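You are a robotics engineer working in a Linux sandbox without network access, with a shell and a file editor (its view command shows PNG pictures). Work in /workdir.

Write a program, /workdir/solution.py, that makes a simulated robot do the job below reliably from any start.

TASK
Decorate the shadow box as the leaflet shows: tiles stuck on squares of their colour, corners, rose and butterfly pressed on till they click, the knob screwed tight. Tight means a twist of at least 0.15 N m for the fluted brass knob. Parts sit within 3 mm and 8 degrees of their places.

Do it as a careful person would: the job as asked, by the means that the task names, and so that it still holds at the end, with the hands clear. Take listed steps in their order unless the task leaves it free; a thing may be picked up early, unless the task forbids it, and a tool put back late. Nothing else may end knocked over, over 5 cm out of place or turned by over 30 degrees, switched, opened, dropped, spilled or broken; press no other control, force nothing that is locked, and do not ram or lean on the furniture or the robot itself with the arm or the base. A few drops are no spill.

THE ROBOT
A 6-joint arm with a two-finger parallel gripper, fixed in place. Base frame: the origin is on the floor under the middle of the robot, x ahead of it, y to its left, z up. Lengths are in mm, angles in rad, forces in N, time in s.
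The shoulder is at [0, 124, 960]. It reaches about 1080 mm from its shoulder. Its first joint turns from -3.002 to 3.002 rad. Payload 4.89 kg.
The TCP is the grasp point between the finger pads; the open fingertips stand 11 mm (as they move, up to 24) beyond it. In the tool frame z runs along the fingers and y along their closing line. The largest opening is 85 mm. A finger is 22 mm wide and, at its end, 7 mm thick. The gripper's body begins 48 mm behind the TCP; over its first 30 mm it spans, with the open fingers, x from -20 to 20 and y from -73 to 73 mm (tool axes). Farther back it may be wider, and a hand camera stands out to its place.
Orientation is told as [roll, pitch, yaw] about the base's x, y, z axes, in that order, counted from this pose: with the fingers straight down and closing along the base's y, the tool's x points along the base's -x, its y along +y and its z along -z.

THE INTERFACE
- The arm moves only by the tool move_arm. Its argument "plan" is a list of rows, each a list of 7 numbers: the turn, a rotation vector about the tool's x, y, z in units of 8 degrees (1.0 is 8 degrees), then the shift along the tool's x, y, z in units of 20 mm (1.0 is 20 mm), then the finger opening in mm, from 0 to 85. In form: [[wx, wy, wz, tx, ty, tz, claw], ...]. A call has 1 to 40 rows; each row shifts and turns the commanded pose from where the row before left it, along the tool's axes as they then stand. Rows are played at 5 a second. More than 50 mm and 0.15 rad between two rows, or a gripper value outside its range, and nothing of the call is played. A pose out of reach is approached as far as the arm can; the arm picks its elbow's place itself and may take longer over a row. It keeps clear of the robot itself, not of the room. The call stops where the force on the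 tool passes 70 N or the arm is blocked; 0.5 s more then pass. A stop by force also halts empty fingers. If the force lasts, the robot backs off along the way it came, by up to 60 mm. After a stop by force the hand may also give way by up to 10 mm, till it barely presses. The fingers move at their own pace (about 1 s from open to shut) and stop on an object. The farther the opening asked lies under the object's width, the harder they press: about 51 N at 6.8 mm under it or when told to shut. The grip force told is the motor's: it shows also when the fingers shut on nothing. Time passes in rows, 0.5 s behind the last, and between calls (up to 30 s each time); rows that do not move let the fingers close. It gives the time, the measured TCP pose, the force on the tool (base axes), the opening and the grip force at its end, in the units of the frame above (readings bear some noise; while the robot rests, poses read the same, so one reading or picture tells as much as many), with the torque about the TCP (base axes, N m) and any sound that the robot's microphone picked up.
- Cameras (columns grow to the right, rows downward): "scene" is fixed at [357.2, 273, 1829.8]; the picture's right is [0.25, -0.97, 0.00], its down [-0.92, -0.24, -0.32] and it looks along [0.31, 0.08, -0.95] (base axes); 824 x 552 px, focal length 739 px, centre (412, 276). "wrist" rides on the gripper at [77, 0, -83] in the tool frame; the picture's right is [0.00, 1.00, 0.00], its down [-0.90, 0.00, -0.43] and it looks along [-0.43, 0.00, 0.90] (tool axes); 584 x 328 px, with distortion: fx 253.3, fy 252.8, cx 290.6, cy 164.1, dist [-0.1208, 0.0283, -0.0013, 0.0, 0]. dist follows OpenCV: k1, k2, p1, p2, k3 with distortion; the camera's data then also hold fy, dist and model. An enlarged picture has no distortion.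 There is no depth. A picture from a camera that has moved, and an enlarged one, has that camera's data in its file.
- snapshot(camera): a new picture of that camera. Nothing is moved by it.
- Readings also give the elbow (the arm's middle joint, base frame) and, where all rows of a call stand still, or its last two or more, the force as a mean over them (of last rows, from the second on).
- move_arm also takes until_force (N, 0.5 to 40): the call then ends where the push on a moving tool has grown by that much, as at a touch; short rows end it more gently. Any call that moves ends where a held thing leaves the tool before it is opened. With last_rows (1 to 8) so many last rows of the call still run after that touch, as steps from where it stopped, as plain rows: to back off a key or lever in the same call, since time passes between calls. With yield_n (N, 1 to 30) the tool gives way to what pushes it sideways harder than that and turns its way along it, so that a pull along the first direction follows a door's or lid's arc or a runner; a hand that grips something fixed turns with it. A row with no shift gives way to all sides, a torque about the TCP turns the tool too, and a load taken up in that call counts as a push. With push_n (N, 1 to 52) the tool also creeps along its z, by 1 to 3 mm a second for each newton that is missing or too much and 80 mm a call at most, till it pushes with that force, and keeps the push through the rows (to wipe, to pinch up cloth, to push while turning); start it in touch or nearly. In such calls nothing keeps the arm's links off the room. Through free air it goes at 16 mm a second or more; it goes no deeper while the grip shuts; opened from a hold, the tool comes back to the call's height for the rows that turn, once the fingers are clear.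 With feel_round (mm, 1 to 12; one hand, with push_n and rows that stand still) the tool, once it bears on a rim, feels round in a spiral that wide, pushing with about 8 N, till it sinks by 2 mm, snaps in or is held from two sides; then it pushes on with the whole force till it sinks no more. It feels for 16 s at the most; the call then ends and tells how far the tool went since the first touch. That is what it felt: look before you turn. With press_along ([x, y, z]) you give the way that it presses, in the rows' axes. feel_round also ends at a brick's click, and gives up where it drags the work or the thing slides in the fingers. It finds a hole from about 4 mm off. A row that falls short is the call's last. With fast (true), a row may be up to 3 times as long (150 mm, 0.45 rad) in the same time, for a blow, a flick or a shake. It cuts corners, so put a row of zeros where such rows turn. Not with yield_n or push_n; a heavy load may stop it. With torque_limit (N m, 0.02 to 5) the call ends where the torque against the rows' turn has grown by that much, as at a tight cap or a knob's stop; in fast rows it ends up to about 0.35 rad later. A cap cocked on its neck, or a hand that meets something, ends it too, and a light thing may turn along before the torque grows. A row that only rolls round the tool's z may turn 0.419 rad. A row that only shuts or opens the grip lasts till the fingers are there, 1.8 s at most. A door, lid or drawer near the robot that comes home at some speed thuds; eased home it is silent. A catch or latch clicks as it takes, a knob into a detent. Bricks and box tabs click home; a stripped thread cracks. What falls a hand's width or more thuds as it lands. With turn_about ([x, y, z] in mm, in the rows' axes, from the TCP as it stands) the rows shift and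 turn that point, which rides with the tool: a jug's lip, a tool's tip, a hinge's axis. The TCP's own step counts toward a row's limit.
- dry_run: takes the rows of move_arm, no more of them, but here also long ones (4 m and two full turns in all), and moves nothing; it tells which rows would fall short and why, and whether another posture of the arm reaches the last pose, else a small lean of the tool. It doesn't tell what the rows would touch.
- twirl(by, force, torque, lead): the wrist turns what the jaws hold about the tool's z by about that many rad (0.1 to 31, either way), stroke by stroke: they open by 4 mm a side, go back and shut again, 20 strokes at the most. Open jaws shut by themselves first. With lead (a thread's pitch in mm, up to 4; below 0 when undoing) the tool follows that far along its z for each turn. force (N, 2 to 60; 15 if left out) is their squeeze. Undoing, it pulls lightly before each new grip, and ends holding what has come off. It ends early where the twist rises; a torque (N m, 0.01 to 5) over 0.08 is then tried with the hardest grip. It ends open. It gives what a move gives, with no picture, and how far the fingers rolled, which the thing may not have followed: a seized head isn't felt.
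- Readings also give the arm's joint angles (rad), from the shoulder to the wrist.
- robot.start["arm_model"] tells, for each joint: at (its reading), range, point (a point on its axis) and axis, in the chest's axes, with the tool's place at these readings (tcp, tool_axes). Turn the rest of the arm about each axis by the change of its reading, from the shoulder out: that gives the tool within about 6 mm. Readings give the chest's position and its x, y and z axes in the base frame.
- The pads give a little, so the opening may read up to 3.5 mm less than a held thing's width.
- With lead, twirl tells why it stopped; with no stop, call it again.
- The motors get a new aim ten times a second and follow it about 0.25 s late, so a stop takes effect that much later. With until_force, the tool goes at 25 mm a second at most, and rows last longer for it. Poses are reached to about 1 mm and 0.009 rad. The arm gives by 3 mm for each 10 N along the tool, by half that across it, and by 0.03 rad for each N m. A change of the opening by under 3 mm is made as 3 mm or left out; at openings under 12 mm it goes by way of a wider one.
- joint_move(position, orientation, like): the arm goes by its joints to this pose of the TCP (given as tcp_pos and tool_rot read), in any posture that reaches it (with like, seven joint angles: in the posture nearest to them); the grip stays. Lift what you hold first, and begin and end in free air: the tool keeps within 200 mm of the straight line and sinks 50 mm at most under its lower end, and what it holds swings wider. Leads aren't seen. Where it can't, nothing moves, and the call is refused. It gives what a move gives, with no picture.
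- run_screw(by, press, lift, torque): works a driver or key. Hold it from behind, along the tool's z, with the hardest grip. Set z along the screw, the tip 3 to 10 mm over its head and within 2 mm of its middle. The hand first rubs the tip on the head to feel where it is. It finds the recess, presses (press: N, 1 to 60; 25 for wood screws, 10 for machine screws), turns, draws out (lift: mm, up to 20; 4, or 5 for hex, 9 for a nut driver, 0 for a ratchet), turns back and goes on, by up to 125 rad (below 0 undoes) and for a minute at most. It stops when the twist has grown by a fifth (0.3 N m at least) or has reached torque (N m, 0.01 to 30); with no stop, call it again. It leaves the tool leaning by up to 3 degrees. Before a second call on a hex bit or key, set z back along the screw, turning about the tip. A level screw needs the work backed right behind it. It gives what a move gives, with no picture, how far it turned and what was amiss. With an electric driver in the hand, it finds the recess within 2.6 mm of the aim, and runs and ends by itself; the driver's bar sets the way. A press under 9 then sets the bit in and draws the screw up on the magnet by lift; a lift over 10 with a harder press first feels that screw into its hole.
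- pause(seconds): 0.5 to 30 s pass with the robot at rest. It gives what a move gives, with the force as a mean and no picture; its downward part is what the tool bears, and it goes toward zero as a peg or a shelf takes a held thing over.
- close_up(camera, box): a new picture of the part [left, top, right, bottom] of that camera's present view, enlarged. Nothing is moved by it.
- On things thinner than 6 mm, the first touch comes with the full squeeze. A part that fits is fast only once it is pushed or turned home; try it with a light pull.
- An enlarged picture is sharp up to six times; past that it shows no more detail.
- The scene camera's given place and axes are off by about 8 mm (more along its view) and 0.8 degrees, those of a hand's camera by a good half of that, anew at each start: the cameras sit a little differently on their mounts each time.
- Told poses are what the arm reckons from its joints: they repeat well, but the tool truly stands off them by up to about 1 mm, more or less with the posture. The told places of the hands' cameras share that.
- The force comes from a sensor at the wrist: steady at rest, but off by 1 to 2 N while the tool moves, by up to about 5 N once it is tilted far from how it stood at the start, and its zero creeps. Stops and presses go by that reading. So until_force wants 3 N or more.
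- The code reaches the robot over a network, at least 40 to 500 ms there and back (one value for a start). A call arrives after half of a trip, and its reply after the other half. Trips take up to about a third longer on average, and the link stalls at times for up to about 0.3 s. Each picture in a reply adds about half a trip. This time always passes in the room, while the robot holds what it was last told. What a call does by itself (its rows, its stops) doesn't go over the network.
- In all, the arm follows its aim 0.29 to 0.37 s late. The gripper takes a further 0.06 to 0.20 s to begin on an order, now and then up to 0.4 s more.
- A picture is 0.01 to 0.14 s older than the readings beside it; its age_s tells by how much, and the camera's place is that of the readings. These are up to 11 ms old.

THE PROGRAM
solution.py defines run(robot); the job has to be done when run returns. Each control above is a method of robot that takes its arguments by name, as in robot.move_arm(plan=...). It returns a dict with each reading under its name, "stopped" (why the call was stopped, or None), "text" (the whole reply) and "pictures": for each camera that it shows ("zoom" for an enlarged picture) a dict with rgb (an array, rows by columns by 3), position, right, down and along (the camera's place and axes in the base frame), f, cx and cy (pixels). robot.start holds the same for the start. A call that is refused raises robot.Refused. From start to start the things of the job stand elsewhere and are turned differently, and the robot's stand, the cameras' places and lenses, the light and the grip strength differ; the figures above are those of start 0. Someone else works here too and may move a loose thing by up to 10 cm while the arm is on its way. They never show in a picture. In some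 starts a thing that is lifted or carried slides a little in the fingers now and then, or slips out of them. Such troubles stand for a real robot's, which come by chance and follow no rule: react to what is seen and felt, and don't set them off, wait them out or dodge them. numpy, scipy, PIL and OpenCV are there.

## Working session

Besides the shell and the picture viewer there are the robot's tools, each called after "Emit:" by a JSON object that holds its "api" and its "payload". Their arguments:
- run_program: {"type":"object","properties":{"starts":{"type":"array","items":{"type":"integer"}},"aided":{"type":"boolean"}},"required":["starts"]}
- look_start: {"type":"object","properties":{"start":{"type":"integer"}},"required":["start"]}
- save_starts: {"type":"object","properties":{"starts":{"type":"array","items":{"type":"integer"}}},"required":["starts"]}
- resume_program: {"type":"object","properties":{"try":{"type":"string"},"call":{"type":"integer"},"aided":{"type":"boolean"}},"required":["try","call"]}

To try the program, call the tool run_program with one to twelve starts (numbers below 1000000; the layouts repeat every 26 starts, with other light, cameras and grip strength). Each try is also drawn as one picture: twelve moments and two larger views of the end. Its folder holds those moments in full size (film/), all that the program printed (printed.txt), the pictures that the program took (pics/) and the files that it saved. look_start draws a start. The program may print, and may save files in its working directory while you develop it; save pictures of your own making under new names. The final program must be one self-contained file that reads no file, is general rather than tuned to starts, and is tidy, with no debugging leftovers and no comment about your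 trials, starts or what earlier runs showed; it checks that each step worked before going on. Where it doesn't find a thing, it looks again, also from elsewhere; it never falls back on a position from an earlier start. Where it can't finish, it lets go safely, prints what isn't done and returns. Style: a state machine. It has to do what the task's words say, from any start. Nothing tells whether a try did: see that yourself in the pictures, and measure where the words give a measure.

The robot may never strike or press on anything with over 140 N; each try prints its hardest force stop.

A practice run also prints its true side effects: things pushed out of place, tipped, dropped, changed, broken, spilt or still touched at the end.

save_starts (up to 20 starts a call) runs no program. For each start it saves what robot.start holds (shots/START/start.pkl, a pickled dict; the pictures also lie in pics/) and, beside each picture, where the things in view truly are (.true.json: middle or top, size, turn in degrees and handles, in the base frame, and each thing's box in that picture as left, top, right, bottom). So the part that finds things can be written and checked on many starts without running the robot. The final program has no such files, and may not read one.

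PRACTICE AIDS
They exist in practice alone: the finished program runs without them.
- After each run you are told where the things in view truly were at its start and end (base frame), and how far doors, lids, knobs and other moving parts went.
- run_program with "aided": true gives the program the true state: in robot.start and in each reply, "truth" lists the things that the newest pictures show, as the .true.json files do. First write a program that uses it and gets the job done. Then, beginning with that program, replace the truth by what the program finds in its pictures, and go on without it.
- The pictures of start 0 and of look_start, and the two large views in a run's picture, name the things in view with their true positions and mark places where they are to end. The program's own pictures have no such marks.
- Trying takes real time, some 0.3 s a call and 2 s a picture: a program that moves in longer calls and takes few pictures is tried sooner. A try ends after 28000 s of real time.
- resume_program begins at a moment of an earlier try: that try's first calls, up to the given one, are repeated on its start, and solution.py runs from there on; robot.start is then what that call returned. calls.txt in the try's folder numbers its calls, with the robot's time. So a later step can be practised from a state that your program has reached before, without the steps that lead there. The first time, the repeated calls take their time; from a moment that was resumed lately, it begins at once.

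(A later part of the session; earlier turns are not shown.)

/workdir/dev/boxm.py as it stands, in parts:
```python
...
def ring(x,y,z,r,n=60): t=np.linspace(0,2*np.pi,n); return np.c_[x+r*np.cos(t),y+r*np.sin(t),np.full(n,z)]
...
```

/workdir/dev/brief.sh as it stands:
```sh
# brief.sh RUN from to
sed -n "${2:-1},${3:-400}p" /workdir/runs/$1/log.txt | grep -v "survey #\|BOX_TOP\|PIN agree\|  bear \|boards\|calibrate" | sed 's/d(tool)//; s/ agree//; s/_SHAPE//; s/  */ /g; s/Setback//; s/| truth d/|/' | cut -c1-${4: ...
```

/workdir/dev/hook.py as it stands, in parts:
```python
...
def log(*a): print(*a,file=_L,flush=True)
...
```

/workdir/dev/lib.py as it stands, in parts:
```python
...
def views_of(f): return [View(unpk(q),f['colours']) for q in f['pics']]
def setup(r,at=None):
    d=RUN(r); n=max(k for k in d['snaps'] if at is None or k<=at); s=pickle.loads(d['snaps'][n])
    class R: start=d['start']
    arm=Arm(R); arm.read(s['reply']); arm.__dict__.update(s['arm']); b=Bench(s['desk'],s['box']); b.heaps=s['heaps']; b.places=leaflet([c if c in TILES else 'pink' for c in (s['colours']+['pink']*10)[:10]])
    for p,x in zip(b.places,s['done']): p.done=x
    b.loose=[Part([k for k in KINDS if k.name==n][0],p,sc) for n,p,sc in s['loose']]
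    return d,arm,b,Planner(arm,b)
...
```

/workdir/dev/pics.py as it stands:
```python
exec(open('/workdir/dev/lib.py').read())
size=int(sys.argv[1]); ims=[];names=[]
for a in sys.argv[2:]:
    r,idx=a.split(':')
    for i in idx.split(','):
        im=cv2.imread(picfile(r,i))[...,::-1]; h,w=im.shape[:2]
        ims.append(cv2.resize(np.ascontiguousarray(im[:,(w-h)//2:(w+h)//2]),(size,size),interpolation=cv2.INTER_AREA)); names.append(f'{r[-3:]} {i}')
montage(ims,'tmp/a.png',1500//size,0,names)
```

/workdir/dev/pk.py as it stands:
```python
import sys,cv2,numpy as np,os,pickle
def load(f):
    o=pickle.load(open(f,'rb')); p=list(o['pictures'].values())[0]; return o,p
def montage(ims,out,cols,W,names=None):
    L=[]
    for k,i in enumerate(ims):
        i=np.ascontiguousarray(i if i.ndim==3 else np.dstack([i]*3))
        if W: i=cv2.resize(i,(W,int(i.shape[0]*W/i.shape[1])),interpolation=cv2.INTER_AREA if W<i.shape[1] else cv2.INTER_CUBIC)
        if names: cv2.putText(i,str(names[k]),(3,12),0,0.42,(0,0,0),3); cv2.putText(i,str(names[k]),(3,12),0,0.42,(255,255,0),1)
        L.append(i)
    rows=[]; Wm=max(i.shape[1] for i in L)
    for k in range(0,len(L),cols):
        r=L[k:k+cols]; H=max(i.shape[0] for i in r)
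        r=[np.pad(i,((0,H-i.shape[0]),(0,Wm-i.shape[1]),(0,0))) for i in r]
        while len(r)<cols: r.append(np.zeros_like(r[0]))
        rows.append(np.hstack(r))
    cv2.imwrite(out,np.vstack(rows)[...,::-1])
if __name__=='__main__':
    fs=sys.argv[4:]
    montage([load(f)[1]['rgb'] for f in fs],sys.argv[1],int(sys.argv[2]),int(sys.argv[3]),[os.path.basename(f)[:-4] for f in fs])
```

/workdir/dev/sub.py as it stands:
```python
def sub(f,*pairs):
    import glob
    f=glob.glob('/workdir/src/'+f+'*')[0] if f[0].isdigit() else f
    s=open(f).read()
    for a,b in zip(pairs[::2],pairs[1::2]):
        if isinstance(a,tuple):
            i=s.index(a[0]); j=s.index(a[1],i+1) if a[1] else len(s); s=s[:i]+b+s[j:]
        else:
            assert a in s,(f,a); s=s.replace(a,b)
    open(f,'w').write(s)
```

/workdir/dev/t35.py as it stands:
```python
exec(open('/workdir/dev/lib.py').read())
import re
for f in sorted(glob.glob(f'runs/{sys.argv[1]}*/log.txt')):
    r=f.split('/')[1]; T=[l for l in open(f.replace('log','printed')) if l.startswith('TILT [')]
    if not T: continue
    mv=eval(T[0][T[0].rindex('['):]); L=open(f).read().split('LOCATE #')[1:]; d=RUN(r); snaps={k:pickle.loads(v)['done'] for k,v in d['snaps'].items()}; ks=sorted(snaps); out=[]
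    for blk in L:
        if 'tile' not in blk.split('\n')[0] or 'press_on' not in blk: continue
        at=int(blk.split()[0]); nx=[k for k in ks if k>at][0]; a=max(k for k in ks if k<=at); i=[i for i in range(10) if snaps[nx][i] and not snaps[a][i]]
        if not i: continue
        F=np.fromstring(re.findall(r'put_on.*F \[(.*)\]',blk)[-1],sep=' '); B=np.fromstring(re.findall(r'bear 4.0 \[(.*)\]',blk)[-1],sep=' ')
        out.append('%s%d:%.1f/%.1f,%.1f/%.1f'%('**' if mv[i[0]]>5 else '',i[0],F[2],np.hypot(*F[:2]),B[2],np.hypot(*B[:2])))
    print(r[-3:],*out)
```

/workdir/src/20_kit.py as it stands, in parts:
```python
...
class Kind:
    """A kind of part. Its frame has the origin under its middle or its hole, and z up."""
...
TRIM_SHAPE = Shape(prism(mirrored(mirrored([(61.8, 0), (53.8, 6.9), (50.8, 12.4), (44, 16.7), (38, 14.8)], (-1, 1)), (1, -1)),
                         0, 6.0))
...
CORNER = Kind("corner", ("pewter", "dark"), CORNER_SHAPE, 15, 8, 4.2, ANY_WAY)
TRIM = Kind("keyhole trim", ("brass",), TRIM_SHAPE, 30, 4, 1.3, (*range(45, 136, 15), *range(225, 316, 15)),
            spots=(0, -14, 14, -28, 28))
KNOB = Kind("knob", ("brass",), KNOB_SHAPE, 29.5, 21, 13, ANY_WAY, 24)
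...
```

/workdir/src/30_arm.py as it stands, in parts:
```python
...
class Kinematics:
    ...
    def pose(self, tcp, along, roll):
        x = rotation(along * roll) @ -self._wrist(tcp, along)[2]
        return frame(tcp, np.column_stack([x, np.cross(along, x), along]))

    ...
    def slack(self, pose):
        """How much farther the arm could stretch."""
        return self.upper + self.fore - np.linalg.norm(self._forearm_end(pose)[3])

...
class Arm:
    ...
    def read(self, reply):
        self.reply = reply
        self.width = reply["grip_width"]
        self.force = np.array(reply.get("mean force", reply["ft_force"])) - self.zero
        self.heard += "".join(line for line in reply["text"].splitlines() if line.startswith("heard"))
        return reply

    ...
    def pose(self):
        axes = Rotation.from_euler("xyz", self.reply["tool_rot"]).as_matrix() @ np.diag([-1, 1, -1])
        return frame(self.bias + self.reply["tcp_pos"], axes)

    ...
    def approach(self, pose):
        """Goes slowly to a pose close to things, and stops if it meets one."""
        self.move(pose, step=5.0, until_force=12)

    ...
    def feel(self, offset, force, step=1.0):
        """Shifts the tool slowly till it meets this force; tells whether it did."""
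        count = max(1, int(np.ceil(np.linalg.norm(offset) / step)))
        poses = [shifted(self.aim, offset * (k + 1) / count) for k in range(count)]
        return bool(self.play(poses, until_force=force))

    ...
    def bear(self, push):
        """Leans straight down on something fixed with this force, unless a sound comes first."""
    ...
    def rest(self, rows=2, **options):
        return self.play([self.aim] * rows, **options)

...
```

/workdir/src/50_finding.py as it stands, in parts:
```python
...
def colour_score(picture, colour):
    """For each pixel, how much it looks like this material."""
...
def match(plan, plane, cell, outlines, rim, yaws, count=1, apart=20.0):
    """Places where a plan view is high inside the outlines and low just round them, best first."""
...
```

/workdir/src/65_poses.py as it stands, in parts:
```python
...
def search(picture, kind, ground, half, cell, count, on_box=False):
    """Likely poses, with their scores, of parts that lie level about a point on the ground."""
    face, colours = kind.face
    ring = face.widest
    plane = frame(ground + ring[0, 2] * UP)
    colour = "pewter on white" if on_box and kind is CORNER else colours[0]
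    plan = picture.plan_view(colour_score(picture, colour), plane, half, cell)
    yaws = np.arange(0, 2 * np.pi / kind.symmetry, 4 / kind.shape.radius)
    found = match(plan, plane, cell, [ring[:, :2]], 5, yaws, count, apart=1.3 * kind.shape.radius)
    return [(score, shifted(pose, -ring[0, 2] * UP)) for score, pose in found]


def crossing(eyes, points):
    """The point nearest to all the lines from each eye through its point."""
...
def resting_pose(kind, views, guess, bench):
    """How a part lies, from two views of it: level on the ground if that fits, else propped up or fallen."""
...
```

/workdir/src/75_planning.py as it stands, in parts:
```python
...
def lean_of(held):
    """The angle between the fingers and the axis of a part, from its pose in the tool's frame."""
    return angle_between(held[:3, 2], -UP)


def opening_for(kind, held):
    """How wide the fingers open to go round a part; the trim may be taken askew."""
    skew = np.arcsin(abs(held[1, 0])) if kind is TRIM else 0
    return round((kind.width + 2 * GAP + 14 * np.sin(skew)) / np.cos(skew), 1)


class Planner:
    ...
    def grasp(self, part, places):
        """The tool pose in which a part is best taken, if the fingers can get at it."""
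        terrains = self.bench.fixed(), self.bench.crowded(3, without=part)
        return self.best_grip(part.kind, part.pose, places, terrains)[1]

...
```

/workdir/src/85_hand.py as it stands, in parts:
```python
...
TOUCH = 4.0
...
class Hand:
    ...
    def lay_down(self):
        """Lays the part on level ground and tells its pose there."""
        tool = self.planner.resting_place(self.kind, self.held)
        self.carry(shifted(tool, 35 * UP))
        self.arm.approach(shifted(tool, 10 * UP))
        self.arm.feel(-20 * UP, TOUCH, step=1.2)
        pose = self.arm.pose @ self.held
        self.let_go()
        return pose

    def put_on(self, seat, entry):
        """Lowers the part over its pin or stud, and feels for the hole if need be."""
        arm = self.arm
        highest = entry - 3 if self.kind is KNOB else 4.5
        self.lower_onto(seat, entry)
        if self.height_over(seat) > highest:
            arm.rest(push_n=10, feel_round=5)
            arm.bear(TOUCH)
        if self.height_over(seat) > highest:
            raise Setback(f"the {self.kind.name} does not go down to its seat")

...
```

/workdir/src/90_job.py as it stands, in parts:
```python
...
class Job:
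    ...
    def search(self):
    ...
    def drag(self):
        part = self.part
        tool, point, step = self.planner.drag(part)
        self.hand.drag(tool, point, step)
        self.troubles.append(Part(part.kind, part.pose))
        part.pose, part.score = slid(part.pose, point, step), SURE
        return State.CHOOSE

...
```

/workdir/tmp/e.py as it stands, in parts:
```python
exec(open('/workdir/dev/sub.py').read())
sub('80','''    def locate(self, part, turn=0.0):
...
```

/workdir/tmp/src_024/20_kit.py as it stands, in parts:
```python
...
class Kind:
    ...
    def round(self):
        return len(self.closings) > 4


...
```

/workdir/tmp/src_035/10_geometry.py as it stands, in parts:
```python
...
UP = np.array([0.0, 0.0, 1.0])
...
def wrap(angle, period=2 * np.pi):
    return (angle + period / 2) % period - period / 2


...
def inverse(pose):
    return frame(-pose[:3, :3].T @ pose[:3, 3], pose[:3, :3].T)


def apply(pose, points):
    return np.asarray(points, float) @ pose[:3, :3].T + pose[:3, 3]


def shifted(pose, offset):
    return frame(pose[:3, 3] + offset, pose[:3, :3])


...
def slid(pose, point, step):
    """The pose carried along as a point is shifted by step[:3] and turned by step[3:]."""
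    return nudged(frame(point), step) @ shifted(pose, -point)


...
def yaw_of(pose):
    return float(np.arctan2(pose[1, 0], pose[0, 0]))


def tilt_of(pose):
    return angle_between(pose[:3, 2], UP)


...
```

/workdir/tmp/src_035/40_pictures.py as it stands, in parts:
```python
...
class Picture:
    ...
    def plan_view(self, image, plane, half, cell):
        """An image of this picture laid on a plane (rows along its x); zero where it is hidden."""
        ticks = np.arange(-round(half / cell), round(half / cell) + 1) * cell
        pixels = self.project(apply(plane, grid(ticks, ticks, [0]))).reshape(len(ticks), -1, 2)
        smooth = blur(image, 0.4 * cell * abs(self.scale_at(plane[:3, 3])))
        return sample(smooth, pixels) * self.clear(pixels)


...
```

```bash
cd /workdir; sed -n '698,716p' runs/046_start282/calls.txt | cut -c1-260; n=$(grep -n "did not get there" runs/046_start282/log.txt | tail -1 | cut -d: -f1); sed -n "$((n+1)),$((n+14))p" runs/046_start282/log.txt | cut -c1-200; ls runs/046_start282/ runs/046_start282/film; ls runs/046_start282/pics | wc -l
```

```text
698 1179.7 s move_arm
699 1182.1 s move_arm
700 1183.2 s move_arm
701 1185.0 s move_arm
702 1186.7 s move_arm
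703 1189.7 s move_arm
704 1191.5 s move_arm
705 1193.2 s move_arm
706 1195.2 s move_arm
707 1197.0 s move_arm
708 1198.9 s move_arm
709 1200.8 s move_arm
710 1202.6 s move_arm
711 1204.3 s move_arm
712 1206.3 s move_arm
713 1208.1 s move_arm
714 1209.9 s move_arm
715 1211.9 s move_arm
716 1213.8 s move_arm
  RECOVER #818 
  LAY_DOWN #819 
   survey #826 knob(-80,252)0.83 keyh(-22,306)0.83 butt(8,397)0.81 rose(55,230)0.79 knob(-117,221)0.60
LOCATE #826 keyhole trim
   locate[120] #830 keyhole trim agree 0.95 [509.4 755.7 737.2] yaw 45 tilt 0.0 | truth d [-0.57  1.66 -1.75] yaw 0.3 tilt 0
   grasp open 39.0 lean 0 tooltilt 0 roll 0.1 slack 47
   fit[121] #833 TRIM_SHAPE agree 0.96 d(tool) [-0.52  0.01  0.  ] [-0.  -0.  -0.1] | truth d [-0.21  2.04 -1.75] yaw 0.5 tilt 0
   took w 29.6 [ 0.02  0.   24.83]
  AIM #842 
   fit[122] #844 BOX_TOP agree 0.68 d(tool) [0.36 0.27 0.  ] [-0.   0.   0.1] | truth d [0.53 1.85 7.23] yaw 0.3 tilt 0
   fit[123] #845 PIN agree 0.00 d(tool) [0. 0. 0.] [0. 0. 0.] 
   fit[124] #846 TRIM_SHAPE agree 0.98 d(tool) [-0.15 -0.01  0.  ] [0.  0.  0.2] | truth d [ 0.71  0.46 -1.68] yaw -0.3 tilt 0
   fit[125] #846 TRIM_SHAPE agree 0.98 d(tool) [-0.17 -0.01  0.15] [0.  0.  0.2] | truth d [ 0.72  0.43 -1.83] yaw -0.3 tilt 0
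  FASTEN #846 
runs/046_start282/:
calls.txt
data.pkl
film
film.png
log.txt
pics
printed.txt
solution.py

runs/046_start282/film:
00_0s.png
01_57s.png
02_109s.png
03_174s.png
04_272s.png
05_420s.png
06_677s.png
07_837s.png
08_1032s.png
09_1270s.png
10_1605s.png
11_1932s.png
394
```

```bash
cd /workdir; n=$(grep -n "LOCATE.*keyhole" runs/046_start280/log.txt | head -1 | cut -d: -f1); sh dev/brief.sh 046_start280 $n $((n+75)) 150
```

```text
LOCATE #698 keyhole trim
 locate[120] #702 keyhole trim 0.92 [740.2 726. 735.7] yaw -63 tilt 8.4 | [ 1.65 -0.03 -1.32] yaw -179.7 tilt 10
 grasp open 69.2 lean 30 tooltilt 30 roll -0.6 slack 17
 fit[121] #705 TRIM 0.97 [-0.83 0.41 0.48] [0.1 0. 0.1] | [ 1.54 1.01 -1.29] yaw 0.1 tilt 10
 !! pick ('the fingers did not get the keyhole trim') w 16.8
 RECOVER #713 
LOCATE #717 keyhole trim
 locate[122] #721 keyhole trim 0.93 [746.6 727.4 734.5] yaw 99 tilt 9.9 | [ 1.11 -0.62 -1.5 ] yaw 0.2 tilt 11
 grasp open 53.1 lean 30 tooltilt 29 roll -0.5 slack 9
 fit[123] #724 TRIM 0.94 [-0.62 0.76 0.36] [-0.2 -0. -0.4] | [ 0.65 0.32 -1.41] yaw 0.6 tilt 11
 !! pick ('the fingers did not get the keyhole trim') w 20.3
 RECOVER #729 
LOCATE #733 keyhole trim
 locate[124] #737 keyhole trim 0.88 [740.5 729.8 732.8] yaw -89 tilt 13.4 | [ 1.21 -0.16 1.71] yaw 179.6 tilt 0
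 grasp open 53.1 lean 30 tooltilt 26 roll -0.4 slack 6
 fit[125] #740 TRIM 0.91 [ 0.01 1.17 -0. ] [-0.1 0. -0.2] | [0.21 0.4 1.95] yaw -0.1 tilt 0
 !! pick ('the fingers did not get the keyhole trim') w 20.3
 RECOVER #748 
LOCATE #752 keyhole trim
 locate[126] #756 keyhole trim 0.86 [731.6 733.3 733.1] yaw -89 tilt 13.5 | [ 1.3 -0.67 2.05] yaw 179.4 tilt 0
 grasp open 53.1 lean 30 tooltilt 26 roll -0.4 slack 9
 fit[127] #759 TRIM 0.84 [-0.22 1.07 0.12] [-0.2 -0. -0.3] | [0.5 0.06 2.24] yaw -0.2 tilt 0
 !! pick ('the fingers did not get the keyhole trim') w 20.3
 RECOVER #766 
LOCATE #770 keyhole trim
 locate[128] #774 keyhole trim 0.81 [723.3 736.8 732.9] yaw 92 tilt 13.3 | [ 1.94 -0.22 1.82] yaw 0.4 tilt 0
 grasp open 44.1 lean 30 tooltilt 29 roll -0.7 slack 8
 fit[129] #777 TRIM 0.76 [-0.01 0.6 0.01] [ 0.1 -0. 0.2] | [ 1.37 -0.07 1.95] yaw 0.2 tilt 0
 !! pick ('the fingers did not get the keyhole trim') w 19.9
 RECOVER #781 
LOCATE #785 keyhole trim
 locate[130] #789 keyhole trim 0.85 [716.6 738.5 732.6] yaw 93 tilt 13.5 | [ 1.32 -0.48 1.55] yaw -0.2 tilt 0
 grasp open 44.1 lean 30 tooltilt 29 roll -0.7 slack 11
 fit[131] #792 TRIM 0.79 [ 0.85 0.41 -0.5 ] [ 0. -0. 0.1] | [ 0.73 -1.36 1.7 ] yaw -0.3 tilt 0
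 !! pick ('the fingers did not get the keyhole trim') w 20.3
 RECOVER #796 
LOCATE #800 keyhole trim
 locate[132] #804 keyhole trim 0.95 [710.4 739.6 730.5] yaw 93 tilt 0.0 | [ 0.41 -0.4 -0.47] yaw 0.1 tilt 0
 DRAG #804 
 !! drag ('the fingers cannot get at the keyhole trim') w 85.0
 RECOVER #804 
LOCATE #808 keyhole trim
 locate[133] #812 keyhole trim 0.83 [710.1 740. 733.1] yaw 93 tilt 11.8 | [0.69 0.01 2.03] yaw 0.1 tilt 0
 DRAG #812 
 drag tooltilt 26 [ 38.97 -22.5 0. 0. 0. 0. ] to [749.05 717.48 733.1 ]
 #818 move_arm {'push_n': 5.0} z764.1 F [-1.6, 1.1, 4.9] M [0.08, -0.03, -0.02] w 0.0 
LOCATE #819 keyhole trim
 locate[134] #823 keyhole trim 0.97 [749.1 718.6 730. ] yaw 93 tilt 0.0 | [ 1.07 -0.38 -1.03] yaw -0.1 tilt 0
 grasp open 69.2 lean 20 tooltilt 20 roll -0.2 slack 20
 DRAG #823 
 drag tooltilt 26 [25. 0. 0. -0. -0. -0.] to [774.07 718.62 729.97]
 #829 move_arm {'push_n': 5.0} z764.0 F [-2.4, -0.9, 5.3] M [0.11, 0.02, 0.01] w 0.0 
LOCATE #830 keyhole trim
 locate[135] #834 keyhole trim 0.98 [772.8 718.8 729.4] yaw 93 tilt 0.0 | [ 0.79 -0.25 -1.58] yaw -0.1 tilt 0
 grasp open 53.1 lean 30 tooltilt 30 roll -0.4 slack 13
 fit[136] #837 TRIM 1.00 [-0.62 0.02 0.36] [-0. -0. -0.1] | [ 1.09 0.4 -1.58] yaw 0.0 tilt 0
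 #841 move_arm {} z764.0 F [-0.63, -1.42, 4.42] M [0.04, -0.02, -0.05] w 20.3 stops so far: 1, the hardest at 70 N | stopped in row 1: the force on th
 !! pick ('the fingers did not get the keyhole trim') w 20.3
 RECOVER #841 
LOCATE #845 keyhole trim
 locate[137] #849 keyhole trim 0.97 [764.5 722.1 730. ] yaw -98 tilt 0.0 | [ 0.53 0.12 -0.96] yaw -179.9 tilt 0
 grasp open 39.0 lean 25 tooltilt 25 roll 2.3 slack 7
 fit[138] #852 TRIM 0.99 [-0.17 0.3 -0.08] [-0.1 -0. 0.1] | [ 0.81 -0.11 -0.96] yaw 0.0 tilt 0
 took w 30.0 [ 3.79 0. 33.01]
 AIM #857 
 LAY_DOWN #857 
LOCATE #862 keyhole trim
 locate[139] #866 keyhole trim 0.90 [517.2 705.6 737.5] yaw 164 tilt 0.0 | [ 1.21 0.58 -1.47] yaw -0.8 tilt 0
```

```bash
cd /workdir; python dev/pics.py 300 046_start280:702,705,721,724,740,759,777,792,837,852; python - <<'E'
import cv2,numpy as np
a=cv2.imread('tmp/a.png'); b=cv2.imread('runs/046_start282/film/09_1270s.png'); print(b.shape)
b=cv2.resize(b,(a.shape[1]//2,int(b.shape[0]*a.shape[1]/2/b.shape[1]))); b=np.hstack([b,np.zeros((b.shape[0],a.shape[1]-b.shape[1],3),np.uint8)])
cv2.imwrite('tmp/a.png',np.vstack([a,b]))
E
```

```text
(400, 640, 3)
```

View /workdir/tmp/a.png

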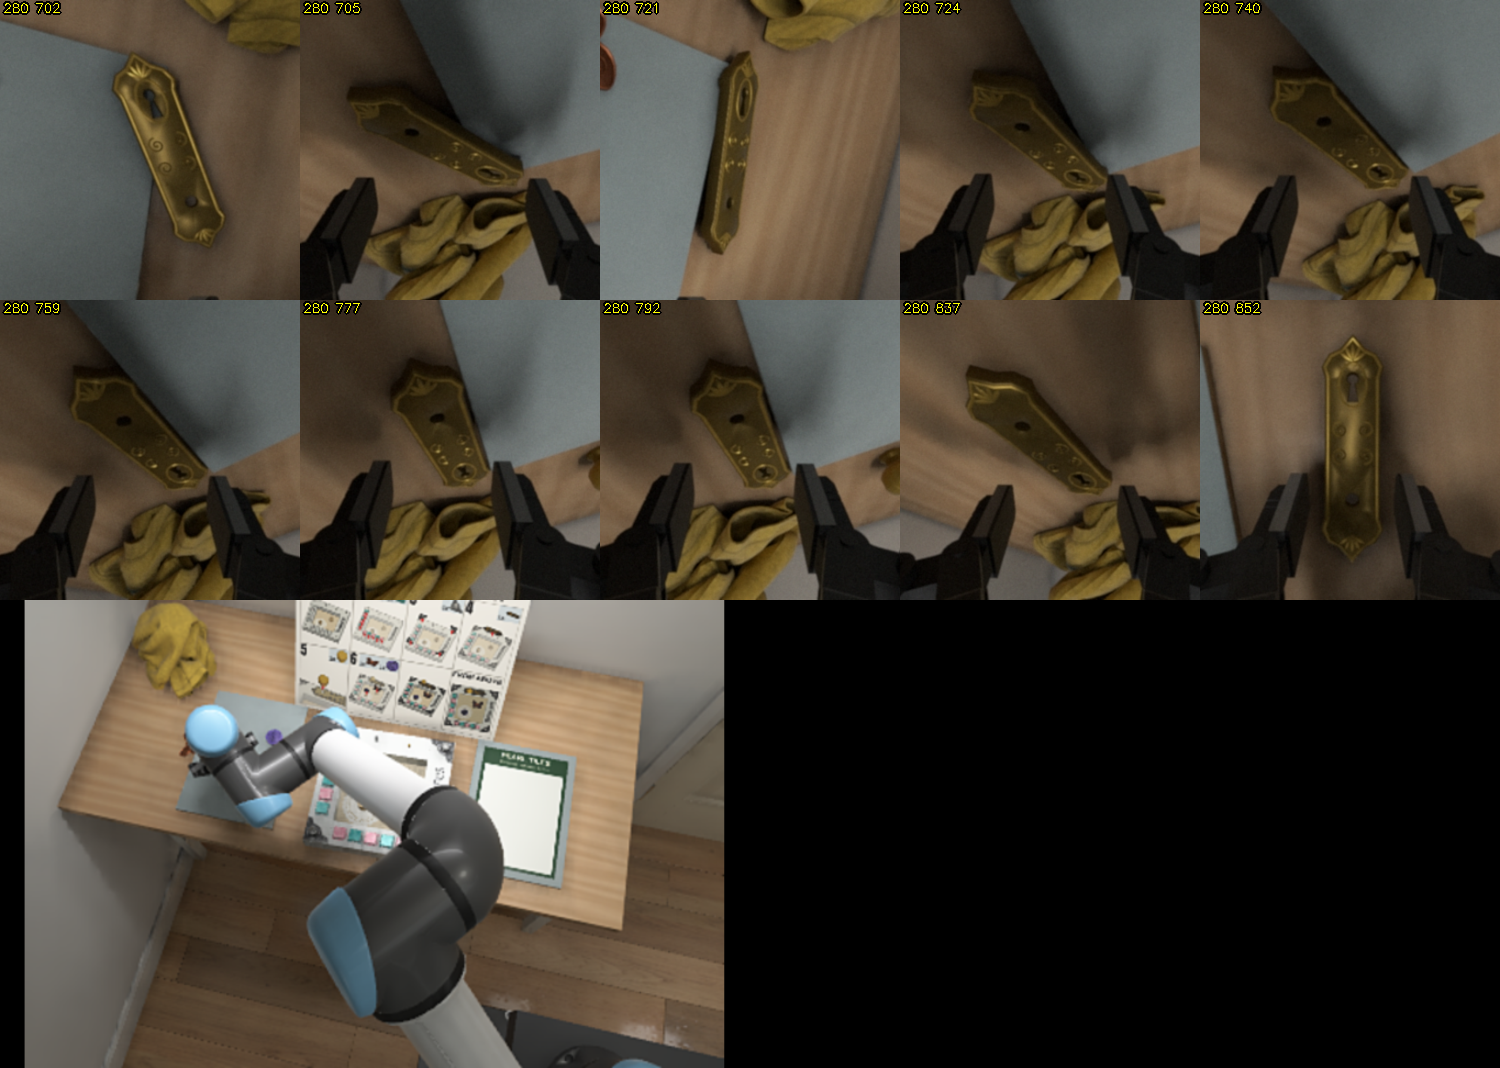

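```bash
cd /workdir; cat > dev/t40.py <<'E'
import glob,re,collections
st=collections.defaultdict(list)
for f in sorted(glob.glob('/workdir/runs/0[2-9]*/log.txt')):
    L=open(f).read().split('\n'); kind=None; g=None
    for l in L:
        if l.startswith('LOCATE'): kind=l.split(' ',2)[2]; g=None
        m=re.search(r'locate\[.*tilt ([\d.]+) ',l)
        if m: t=float(re.search(r' tilt ([\d.]+)',l).group(1))
        m=re.search(r'grasp open ([\d.]+) lean (\d+)',l)
        if m and kind and 'trim' in kind: g=(float(m.group(1)),int(m.group(2)))
        if g and 'took w' in l: st[g].append('ok'); g=None
        if g and '!! pick' in l: st[g].append(f.split('/')[-2].replace('_start','/')+':'+('miss' if 'did not get the' in l else 'moved' if 'not where' in l else 'other')); g=None
for g in sorted(st): print(g,st[g].count('ok'),[x for x in st[g] if x!='ok'])
E
python dev/t40.py; grep -i "board\|side eff\|pushed" runs/046_start280/printed.txt | cut -c1-300 | head
```

```text
(39.0, 0) 42 ['040/196:miss', '040/196:miss', '040/196:miss', '040/196:miss', '040/196:miss', '040/196:miss', '040/196:miss', '040/196:miss', '040/196:miss', '040/196:miss', '040/196:miss', '040/196:miss', '040/196:miss', '040/196:miss']
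(39.0, 5) 1 []
(39.0, 15) 2 []
(39.0, 20) 6 []
(39.0, 25) 1 []
(39.0, 30) 2 []
(39.0, 35) 1 []
(39.0, 40) 1 []
(44.1, 10) 1 []
(44.1, 20) 1 []
(44.1, 25) 2 []
(44.1, 30) 0 ['046/280:miss', '046/280:miss']
(44.1, 35) 1 []
(44.1, 40) 3 []
(44.1, 45) 1 []
(44.1, 50) 1 []
(53.1, 25) 0 ['040/184:miss']
(53.1, 30) 0 ['028/171:miss', '040/275:miss', '046/280:miss', '046/280:miss', '046/280:miss', '046/280:miss']
(53.1, 35) 0 ['028/176:miss', '028/176:miss']
(53.1, 40) 1 ['046/272:miss']
(69.2, 30) 0 ['046/280:miss']
(69.2, 35) 0 ['028/180:miss', '028/180:miss', '028/180:miss', '028/180:miss']
(69.2, 50) 2 []
```

```bash
cd /workdir; grep -l "\.drag(" dev/*.py; f=$(grep -l "\.drag(" dev/t*.py | tail -1); cat $f | cut -c1-220; grep -h -A3 "drag tooltilt" runs/0[2-4]*/log.txt | grep "drag tool\|locate" | cut -c1-125 | tail -40
```

```text
dev/t13.py
dev/t15.py
dev/t17.py
exec(open('/workdir/dev/lib.py').read())
import multiprocessing as mp
def go(a):
    r,at,i,c=a; out=[]
    d,arm,b,pl=setup(r,at); K=arm.kinematics; f=d['fits'][i]; kind=[k for k in KINDS if k.name==f['kind']][0]
    part=min([p for p in b.loose if p.kind is kind],key=lambda p:np.linalg.norm(p.pose[:3,3]-f['pose'][:3,3])); part.pose=f['pose']
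    for n in range(7):
        t0=time.time(); g=pl.grasp(part,[])
        s='%s %.0f'%(apply(inverse(b.desk),part.pose[:3,3])[:2].round(),np.degrees(yaw_of(part.pose)))
        if g is not None: out.append(s+' GRASP lean %.0f slack %.0f'%(np.degrees(lean_of(inverse(g)@part.pose)),K.slack(g))); break
        try: tool,point,step=pl.drag(part)
        except Setback as e: out.append(str(e)); break
        out.append(s+' spot %.0f %s tilt %.0f (%.0fs)'%(apply(inverse(part.pose),point)[0],step[[0,1,5]],180-np.degrees(tilt_of(tool)),time.time()-t0))
        part.pose=slid(part.pose,point,step*[.9,.9,0,0,0,c])
    return f'{r} {c}\n  '+'\n  '.join(out)
with mp.Pool(2) as p:
    for o in p.map(go,[(r,at,i,c) for r,at,i in (('027_start180',625,118),('027_start171',581,115),('026_start136',148,25),('027_start176',565,112)) for c in (0.5,1.1)]+[('026_start136',25,0,1)]): print(o)
   drag tooltilt 34 [ 11.65 -43.47   0.     0.     0.     0.3 ] to [803.07 713.05 731.33]
   locate[28] #159 keyhole trim agree 1.00 [800.7 711.7 731.6] yaw -26 tilt 0.0 | truth d [1.72 0.68 0.57] yaw 179.8 tilt 0
   drag tooltilt 0 [-43.47 -11.65   0.     0.     0.     0.  ] to [549.14 241.96 730.44]
   locate[45] #322 teal tile agree 0.86 [557.1 244.4 730.4] yaw 38 tilt 0.0 | truth d [1.12 0.35 0.94] yaw -179.8 tilt 0
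   drag tooltilt 0 [ 22.5  -38.97   0.    -0.    -0.    -0.  ] to [869.67  53.7  728.58]
   locate[37] #198 teal tile agree 0.83 [863.8  64.3 728.4] yaw 81 tilt 0.0 | truth d [-0.22  0.28 -1.09] yaw -90.0 tilt 0
   drag tooltilt 26 [ 22.5  -38.97   0.    -0.    -0.    -0.  ] to [ 522.52 -662.95  729.29]
   locate[28] #148 pink tile agree 1.00 [ 507.5 -638.2  729.5] yaw 36 tilt 0.0 | truth d [ 0.45 -1.2  -0.01] yaw 90.1 tilt 0
   drag tooltilt 0 [ 22.5  -38.97   0.    -0.    -0.    -0.  ] to [674.51 -38.22 729.76]
   locate[46] #231 pink tile agree 1.00 [668.4 -25.5 730.1] yaw 41 tilt 0.0 | truth d [0.39 0.54 0.6 ] yaw 90.2 tilt 0
   drag tooltilt 0 [ 11.65 -43.47   0.    -0.    -0.    -0.45] to [558.52 572.64 740.56]
   locate[137] #748 keyhole trim agree 0.69 [559.  572.9 739.1] yaw 19 tilt 21.9 | truth d [ 2.18 -1.24  1.86] yaw 179.9 tilt
   drag tooltilt 0 [-38.97  22.5    0.     0.     0.     0.43] to [529.2  584.65 738.96]
   locate[142] #789 keyhole trim agree 0.57 [528.1 586.3 738.8] yaw -129 tilt 0.0 | truth d [ 1.11  0.31 -0.17] yaw 0.5 tilt 
   drag tooltilt 0 [-43.47  11.65   0.    -0.    -0.    -0.46] to [493.46 582.67 740.37]
   locate[146] #823 keyhole trim agree 0.57 [497.2 584.6 739. ] yaw 25 tilt 0.0 | truth d [ 1.22 -0.36  0.05] yaw 179.4 tilt 
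   drag tooltilt 0 [-24.15   6.47   0.    -0.    -0.    -0.18] to [473.86 586.28 740.69]
   locate[150] #861 keyhole trim agree 0.58 [484.2 587.4 739.1] yaw -160 tilt 0.0 | truth d [ 1.18 -0.55  0.1 ] yaw 0.2 tilt 
   drag tooltilt 0 [-24.15   6.47   0.    -0.    -0.    -0.16] to [460.23 590.15 740.1 ]
   locate[155] #920 keyhole trim agree 0.57 [469.7 588.7 739.1] yaw -166 tilt 0.0 | truth d [ 0.66 -0.31  0.1 ] yaw -0.0 tilt
   drag tooltilt 0 [24.15 -6.47  0.    0.    0.    0.13] to [492.39 587.35 741.34]
   locate[162] #993 keyhole trim agree 0.56 [492.8 588.  739.1] yaw -160 tilt 0.0 | truth d [ 0.83 -0.04  0.1 ] yaw 0.2 tilt 
   drag tooltilt 0 [-24.15   6.47   0.    -0.    -0.    -0.16] to [469.11 590.76 741.11]
   locate[166] #1027 keyhole trim agree 0.87 [481.2 588.3 741.3] yaw -167 tilt 10.1 | truth d [ 1.25 -0.27  2.29] yaw 0.4 til
   drag tooltilt 0 [-24.15   6.47   0.     0.     0.     0.13] to [456.7  598.03 741.31]
   locate[172] #1093 keyhole trim agree 0.56 [458.1 601.2 739.1] yaw -163 tilt 0.0 | truth d [1.14 0.15 0.13] yaw -0.4 tilt 1
   drag tooltilt 0 [24.15 -6.47  0.   -0.   -0.   -0.14] to [479.1  605.46 741.26]
   locate[176] #1127 keyhole trim agree 0.86 [478.  604.9 740.8] yaw -170 tilt 11.0 | truth d [ 1.1  -0.62  1.76] yaw 0.1 til
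   drag tooltilt 0 [22.5  38.97  0.    0.    0.    0.  ] to [671.42 367.39 729.63]
   locate[150] #824 rose agree 0.62 [670.4 366.7 729.8] yaw 16 tilt 0.0 
   drag tooltilt 0 [38.97 22.5   0.    0.    0.    0.  ] to [709.28 389.17 729.55]
   locate[153] #851 rose agree 0.61 [709.9 387.6 729.6] yaw 11 tilt 0.0 
   drag tooltilt 0 [-24.15  -6.47   0.     0.     0.     0.  ] to [673.99 224.26 734.07]
   locate[37] #252 pink tile agree 1.00 [692.3 227.5 734.7] yaw 9 tilt 26.7 | truth d [-0.07 -0.54 -0.27] yaw 0.5 tilt 28
   drag tooltilt 34 [ 11.65 -43.47   0.     0.     0.     0.3 ] to [801.44 711.95 729.7 ]
   locate[126] #763 keyhole trim agree 0.98 [799.9 709.9 729.5] yaw -26 tilt 0.0 | truth d [-0.14 -0.09 -1.47] yaw -179.7 til
   drag tooltilt 26 [ 38.97 -22.5    0.     0.     0.     0.  ] to [749.05 717.48 733.1 ]
   locate[134] #823 keyhole trim agree 0.97 [749.1 718.6 730. ] yaw 93 tilt 0.0 | truth d [ 1.07 -0.38 -1.03] yaw -0.1 tilt 0
   drag tooltilt 26 [25.  0.  0. -0. -0. -0.] to [774.07 718.62 729.97]
   locate[135] #834 keyhole trim agree 0.98 [772.8 718.8 729.4] yaw 93 tilt 0.0 | truth d [ 0.79 -0.25 -1.58] yaw -0.1 tilt 0
```

```bash
cd /workdir; cp -r src tmp/src_046; python - <<'E'
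exec(open('dev/sub.py').read())
sub('20','''TRIM = Kind("keyhole trim", ("brass",), TRIM_SHAPE, 30, 4, 1.3, (*range(45, 136, 15), *range(225, 316, 15)),
            spots=(0, -14, 14, -28, 28))''','''TRIM = Kind("keyhole trim", ("brass",), TRIM_SHAPE, 30, 4, 1.3, (75, 83, 90, 97, 105, 255, 263, 270, 277, 285),
            spots=(0, -14, 14, -28, 28))''')
E
cat > dev/t41.py <<'E'
exec(open('/workdir/dev/lib.py').read())
import multiprocessing as mp,re
def cases():
    out=[]
    for f in sorted(glob.glob('/workdir/runs/0[2-9]*/log.txt')):
        kind=None; seen=0
        for l in open(f):
            if l.startswith('LOCATE'): kind=l.split(' ',2)[2]; at=int(l.split()[1][1:])
            m=re.search(r'locate\[(\d+)\]',l)
            if m: i=int(m.group(1))
            m=re.search(r'grasp open ([\d.]+) lean (\d+)',l)
            if m and kind and 'trim' in kind and float(m.group(1))>50 and (not seen or '280' in f and i in (135,)): out.append((f.split('/')[-2],at,i)); seen=1
    return out+[('046_start280',800,132)]
def go(a):
    r,at,i=a; out=[]
    try: d,arm,b,pl=setup(r,at)
    except Exception as e: return f'{r} {e}'
    K=arm.kinematics; f=d['fits'][i]; kind=TRIM
    part=min([p for p in b.loose if p.kind is kind],key=lambda p:np.linalg.norm(p.pose[:3,3]-f['pose'][:3,3])); part.pose=f['pose']
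    for n in range(7):
        t0=time.time(); g=pl.grasp(part,[])
        s='%s %.0f'%(apply(inverse(b.desk),part.pose[:3,3]).round(),np.degrees(yaw_of(inverse(b.desk)@part.pose)))
        if g is not None: out.append(s+' GRASP open %.0f lean %.0f slack %.0f'%(opening_for(kind,inverse(g)@part.pose),np.degrees(lean_of(inverse(g)@part.pose)),K.slack(g))); break
        try: tool,point,step=pl.drag(part)
        except Setback as e: out.append(s+str(e)); break
        out.append(s+' spot %.0f %s tilt %.0f (%.0fs)'%(apply(inverse(part.pose),point)[0],step[[0,1,5]],180-np.degrees(tilt_of(tool)),time.time()-t0))
        part.pose=slid(part.pose,point,step*[.93,.93,0,0,0,0.9])
    return f'{r} {i}\n  '+'\n  '.join(out)
with mp.Pool(2) as p:
    for o in p.map(go,cases()): print(o)
E
nproc; time python dev/t41.py
```

```text
2
028_start136 18
  [158. 340.   7.] 147 spot 48 [-22.5  -38.97   0.51] tilt 34 (5s)
  [144. 324.   7.] 173 GRASP open 41 lean 45 slack 9
028_start142 28
  [210. 312.   1.] -26 spot -48 [ -0.   -45.     0.46] tilt 34 (6s)
  [215. 289.   1.] -3 GRASP open 39 lean 35 slack 14
028_start171 20
  [123. 286.   8.] 148 spot -48 [38.97 22.5   0.45] tilt 43 (5s)
  [152. 289.   8.] 171 GRASP open 41 lean 30 slack 7
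028_start176 18
  [151. 326.   6.] 117 spot 48 [-22.5  -38.97   0.43] tilt 26 (5s)
  [144. 301.   6.] 139 spot 48 [-11.65 -43.47   0.46] tilt 17 (4s)
  [143. 277.   6.] 163 GRASP open 39 lean 45 slack 11
028_start180 18
  [171. 335.   1.] 85 spot 0 [24.15 -6.47 -0.  ] tilt 43 (4s)
  [193. 329.   1.] 85 spot -48 [-24.15   6.47  -0.28] tilt 43 (5s)
  [182. 333.   1.] 70 GRASP open 44 lean 40 slack 6
035_start188 129
  [159. 340.   6.] -33 spot -48 [-22.5  -38.97   0.51] tilt 34 (5s)
  [145. 324.   6.] -7 GRASP open 41 lean 45 slack 9
040_start184 122
  [169. 314.   5.] 143 GRASP open 44 lean 50 slack 8
040_start275 120
  [123. 285.   8.] 148 spot -0 [ 43.47 -11.65   0.  ] tilt 26 (4s)
  [164. 274.   8.] 148 spot 48 [-22.5  -38.97   0.51] tilt 26 (5s)
  [150. 259.   8.] 175 GRASP open 39 lean 20 slack 8
046_start272 126
  [211. 311.   0.] -26 spot -48 [ -0.   -45.     0.46] tilt 26 (6s)
  [216. 288.   0.] -2 GRASP open 39 lean 30 slack 9
046_start280 120
  [151. 326.   6.] -63 spot -48 [-22.5  -38.97   0.43] tilt 26 (5s)
  [145. 300.   6.] -41 spot -48 [-11.65 -43.47   0.46] tilt 17 (4s)
  [143. 277.   6.] -17 GRASP open 39 lean 45 slack 11
046_start280 135
  [184. 318.   0.] 93 spot -48 [-25.     0.    -0.28] tilt 26 (5s)
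  [173. 317.   0.] 78 GRASP open 39 lean 30 slack 19
046_start280 132
  [121. 339.   1.] 93the fingers cannot get at the keyhole trim
real	0m41.958s
user	1m15.228s
sys	0m0.495s
```

```bash
cd /workdir; python - <<'E'
exec(open('dev/sub.py').read())
sub('85','''        self.arm.approach(shifted(tool, 10 * UP))
        self.arm.feel(-20 * UP, TOUCH, step=1.2)
''','''        if not self.arm.feel(-25 * UP, 2 * TOUCH, step=3.0):
            self.arm.feel(-20 * UP, TOUCH, step=1.2)
''','''            arm.rest(push_n=10, feel_round=5)
            arm.bear(TOUCH)
''','''            if "sank" in (arm.rest(push_n=10, feel_round=5) or ""):
                highest += 2
            arm.bear(TOUCH)
''')
sub('65','''    colour = "pewter on white" if on_box and kind is CORNER else colours[0]
    plan = picture.plan_view(colour_score(picture, colour), plane, half, cell)
    yaws = np.arange(0, 2 * np.pi / kind.symmetry, 4 / kind.shape.radius)
    found = match(plan, plane, cell, [ring[:, :2]], 5, yaws, count, apart=1.3 * kind.shape.radius)
''','''    yaws = np.arange(0, 2 * np.pi / kind.symmetry, 4 / kind.shape.radius)
    found = []
    for colour in ("pewter on white", "pewter")[:2 - on_box] if kind is CORNER else colours[:1]:
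        plan = picture.plan_view(colour_score(picture, colour), plane, half, cell)
        found += match(plan, plane, cell, [ring[:, :2]], 5, yaws, count, apart=1.3 * kind.shape.radius)
''')
E
cat > dev/t42.py <<'E'
exec(open('/workdir/dev/lib.py').read())
import multiprocessing as mp,re
def go(r):
    out=[]; d,arm,b,pl=setup(r)
    for i,f in enumerate(d['fits']):
        if f.get('kind')=='corner' and f['truth']:
            p,a=resting_pose(CORNER,views_of(f),f['guess'],b); t=f['truth']
            e=apply(p,CORNER.shape.middle)-t['centre']; y=np.degrees(wrap(yaw_of(p)-np.radians(t['yaw'])))
            out.append('%d:%.2f/%.2f%s'%(i,a,f['agree'],'' if np.linalg.norm(e)<3.5 and abs(y)<3 else f' BAD {e} {y:.0f}'))
    return r+' '+' '.join(out)
with mp.Pool(2) as p:
    for o in p.map(go,[r.split('/')[-1] for r in sorted(glob.glob('/workdir/runs/04[06]*'))]): print(o)
E
python dev/t42.py; python dev/t35.py 046_start281 | cut -c1-200
```

```text
281 6:4.8/1.4,3.2/0.5 3:4.6/0.8,2.8/1.1 1:5.1/0.9,3.5/0.4 8:4.8/0.3,3.4/0.5 **4:5.3/0.8,4.9/0.7 9:5.4/1.2,3.2/0.4 2:5.4/0.9,3.4/0.6 5:5.5/1.7,3.1/0.6 7:5.5/0.9,3.4/0.2 0:5.4/0.9,2.9/0.9multiprocessing.pool.RemoteTraceback: 
"""
Traceback (most recent call last):
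  File "/workdir/dev/t42.py", line 4, in go
    out=[]; d,arm,b,pl=setup(r)
                       ~~~~~^^^
  File "<string>", line 22, in setup
ValueError: max() iterable argument is empty
"""

The above exception was the direct cause of the following exception:

Traceback (most recent call last):
  File "/workdir/dev/t42.py", line 12, in <module>
    for o in p.map(go,[r.split('/')[-1] for r in sorted(glob.glob('/workdir/runs/04[06]*'))]): print(o)
             ~~~~~^^^^^^^^^^^^^^^^^^^^^^^^^^^^^^^^^^^^^^^^^^^^^^^^^^^^^^^^^^^^^^^^^^^^^^^^^^^
ValueError: max() iterable argument is empty
```

```bash
cd /workdir; sed -i "s/    out=\[\]; d,arm,b,pl=setup(r)/    out=[]\n    try: d,arm,b,pl=setup(r)\n    except ValueError: return r/" dev/t42.py; python dev/t42.py; cat dev/t35.py; grep -n "highest += 2\|2 - on_box\|step=3.0" src/*.py
```

```text
040_start184 92:0.72/0.77 99:0.80/0.84 101:0.85/0.90 108:0.83/0.88 115:0.80/0.86
040_start187 90:0.85/0.91 97:0.68/0.79 99:0.69/0.79 106:0.85/0.90 114:0.82/0.88
040_start196 98:0.82/0.84 100:0.85/0.86 102:0.77/0.79 109:0.85/0.89 116:0.90/0.92 124:0.85/0.87
040_start260 92:0.87/0.88 94:0.89/0.92 101:0.77/0.82 108:0.69/0.72 110:0.85/0.89 117:0.87/0.89
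040_start261 92:0.92/0.94 99:0.78/0.90 101:0.82/0.90 108:0.77/0.87 115:0.86/0.91
040_start263 90:0.77/0.89 97:0.76/0.92 105:0.73/0.89 112:0.86/0.91
040_start271 92:0.82/0.87 99:0.86/0.91 101:0.74/0.87 108:0.64/0.86 110:0.84/0.93 117:0.80/0.90 119:0.82/0.93
040_start272
040_start273 94:0.85/0.91 101:0.89/0.90 103:0.87/0.88 110:0.93/0.93 112:0.89/0.93 119:0.85/0.89
040_start275 90:0.96/0.96 92:0.87/0.92 99:0.73/0.86 BAD [ 1.32  2.96 -1.69] -1 106:0.87/0.92 113:0.88/0.93
040_start276 92:0.80/0.83 99:0.78/0.83 101:0.90/0.94 108:0.92/0.94 115:0.92/0.94
040_start277 90:0.85/0.88 97:0.78/0.81 104:0.84/0.89 111:0.87/0.89
046_start1001 96:0.91/0.91 103:0.92/0.93 105:0.90/0.90 112:0.84/0.90 119:0.95/0.95 121:0.90/0.91
046_start1022 90:0.91/0.91 95:0.90/0.92 102:0.91/0.91 109:0.84/0.93 116:0.90/0.29
046_start1033 92:0.90/0.91 99:0.73/0.78 106:0.82/0.91 113:0.85/0.88
046_start1068 92:0.72/0.77 99:0.83/0.85 101:0.86/0.91 108:0.85/0.92 115:0.87/0.88
046_start260 90:0.85/0.87 92:0.84/0.88 99:0.80/0.82 106:0.86/0.89 113:0.70/0.75 115:0.82/0.89
046_start261 92:0.93/0.95 99:0.74/0.85 106:0.87/0.91 113:0.82/0.92
046_start272 93:0.86/0.91 95:0.81/0.83 102:0.68/0.83 109:0.86/0.93 111:0.81/0.87 118:0.78/0.88
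046_start278 98:0.92/0.96 105:0.88/0.93 112:0.78/0.89 119:0.90/0.93
046_start279 92:0.79/0.88 99:0.87/0.90 106:0.81/0.87 113:0.79/0.82
046_start280 90:0.70/0.76 97:0.76/0.86 99:0.71/0.77 106:0.71/0.83 113:0.80/0.84
046_start281 94:0.87/0.89 101:0.87/0.89 103:0.86/0.91 110:0.86/0.87 117:0.89/0.94 119:0.92/0.95
046_start282 90:0.90/0.89 97:0.84/0.84 104:0.92/0.94 111:0.91/0.93
exec(open('/workdir/dev/lib.py').read())
import re
for f in sorted(glob.glob(f'runs/{sys.argv[1]}*/log.txt')):
    r=f.split('/')[1]; T=[l for l in open(f.replace('log','printed')) if l.startswith('TILT [')]
    if not T: continue
    mv=eval(T[0][T[0].rindex('['):]); L=open(f).read().split('LOCATE #')[1:]; d=RUN(r); snaps={k:pickle.loads(v)['done'] for k,v in d['snaps'].items()}; ks=sorted(snaps); out=[]
    for blk in L:
        if 'tile' not in blk.split('\n')[0] or 'press_on' not in blk: continue
        at=int(blk.split()[0]); nx=[k for k in ks if k>at][0]; a=max(k for k in ks if k<=at); i=[i for i in range(10) if snaps[nx][i] and not snaps[a][i]]
        if not i: continue
        F=np.fromstring(re.findall(r'put_on.*F \[(.*)\]',blk)[-1],sep=' '); B=np.fromstring(re.findall(r'bear 4.0 \[(.*)\]',blk)[-1],sep=' ')
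        out.append('%s%d:%.1f/%.1f,%.1f/%.1f'%('**' if mv[i[0]]>5 else '',i[0],F[2],np.hypot(*F[:2]),B[2],np.hypot(*B[:2])))
    print(r[-3:],*out)
src/65_poses.py:14:    for colour in ("pewter on white", "pewter")[:2 - on_box] if kind is CORNER else colours[:1]:
src/85_hand.py:93:        if not self.arm.feel(-25 * UP, 2 * TOUCH, step=3.0):
src/85_hand.py:106:                highest += 2
src/90_job.py:272:                arm.feel((self.bench.desk[2, 3] - arm.pose[2, 3]) * UP, TOUCH, step=3.0)
```

```bash
cd /workdir; grep -n "put_on\|bear \|press_on\|TILT" runs/046_start281/log.txt | head -42 | cut -c1-110; grep TILT runs/046_start281/*.txt
```

```text
23:   put_on [-0.61 -0.15  0.51] F [-1.36 -0.5   4.84]
25:   bear 12.0 [-2.29 -0.1  11.11] z 798.3
26:   bear 4.0 [-0.5   0.16  3.19] z 798.4
27:   press_on -0.01
42:   put_on [-0.35  0.06  0.74] F [-0.82 -0.16  4.63]
44:   bear 12.0 [-2.11 -0.33 10.57] z 798.1
45:   bear 4.0 [-0.79  0.7   2.82] z 798.2
46:   press_on -0.16
61:   put_on [0.24 0.41 3.61] F [-0.71 -0.57  5.87]
68:   put_on [ 0.12 -0.15  0.14] F [-0.83 -0.21  5.11]
70:   bear 12.0 [-2.68 -0.77 10.1 ] z 798.1
71:   bear 4.0 [ 0.14 -0.37  3.48] z 798.5
72:   press_on 0.14
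87:   put_on [ 0.64 -0.56  0.76] F [-0.07  0.31  4.77]
89:   bear 12.0 [-2.29 -0.08 11.16] z 798.4
90:   bear 4.0 [-0.34 -0.32  3.35] z 798.2
91:   press_on -0.13
106:   put_on [-0.08  0.21  0.25] F [-0.77 -0.31  5.35]
108:   bear 12.0 [-2.29 -0.39 11.65] z 798.2
109:   bear 4.0 [-0.62 -0.21  4.89] z 798.4
110:   press_on 0.06
125:   put_on [ 0.36 -0.05  0.94] F [-1.16  0.13  5.41]
127:   bear 12.0 [-2.49  0.34 11.13] z 798.3
128:   bear 4.0 [-0.36  0.02  3.23] z 798.3
129:   press_on -0.06
144:   put_on [-0.1  -0.25 -0.24] F [-0.84  0.2   5.37]
146:   bear 12.0 [-0.66 -1.97 11.28] z 798.0
147:   bear 4.0 [-0.33 -0.47  3.43] z 797.9
148:   press_on -0.42
163:   put_on [-0.35 -0.41 -0.37] F [-1.68  0.36  5.51]
165:   bear 12.0 [-2.9  -0.32 11.39] z 798.3
166:   bear 4.0 [-0.44  0.41  3.12] z 798.2
167:   press_on -0.16
182:   put_on [-0.35 -0.76  0.59] F [-0.91 -0.07  5.46]
184:   bear 12.0 [-2.64  0.57 11.09] z 798.3
185:   bear 4.0 [-0.18  0.12  3.36] z 798.2
186:   press_on -0.19
201:   put_on [-0.45  0.39 -0.07] F [-0.51 -0.7   5.37]
203:   bear 12.0 [-1.86 -0.56 10.63] z 798.2
204:   bear 4.0 [-0.56 -0.64  2.92] z 798.3
205:   press_on -0.06
219:   put_on [-0.1   0.17  2.73] F [-3.53  0.89  4.66]
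runs/046_start281/printed.txt:TILT [72] [1, 1, 1, 1, 29, 1, 1, 1, 1, 1]
```

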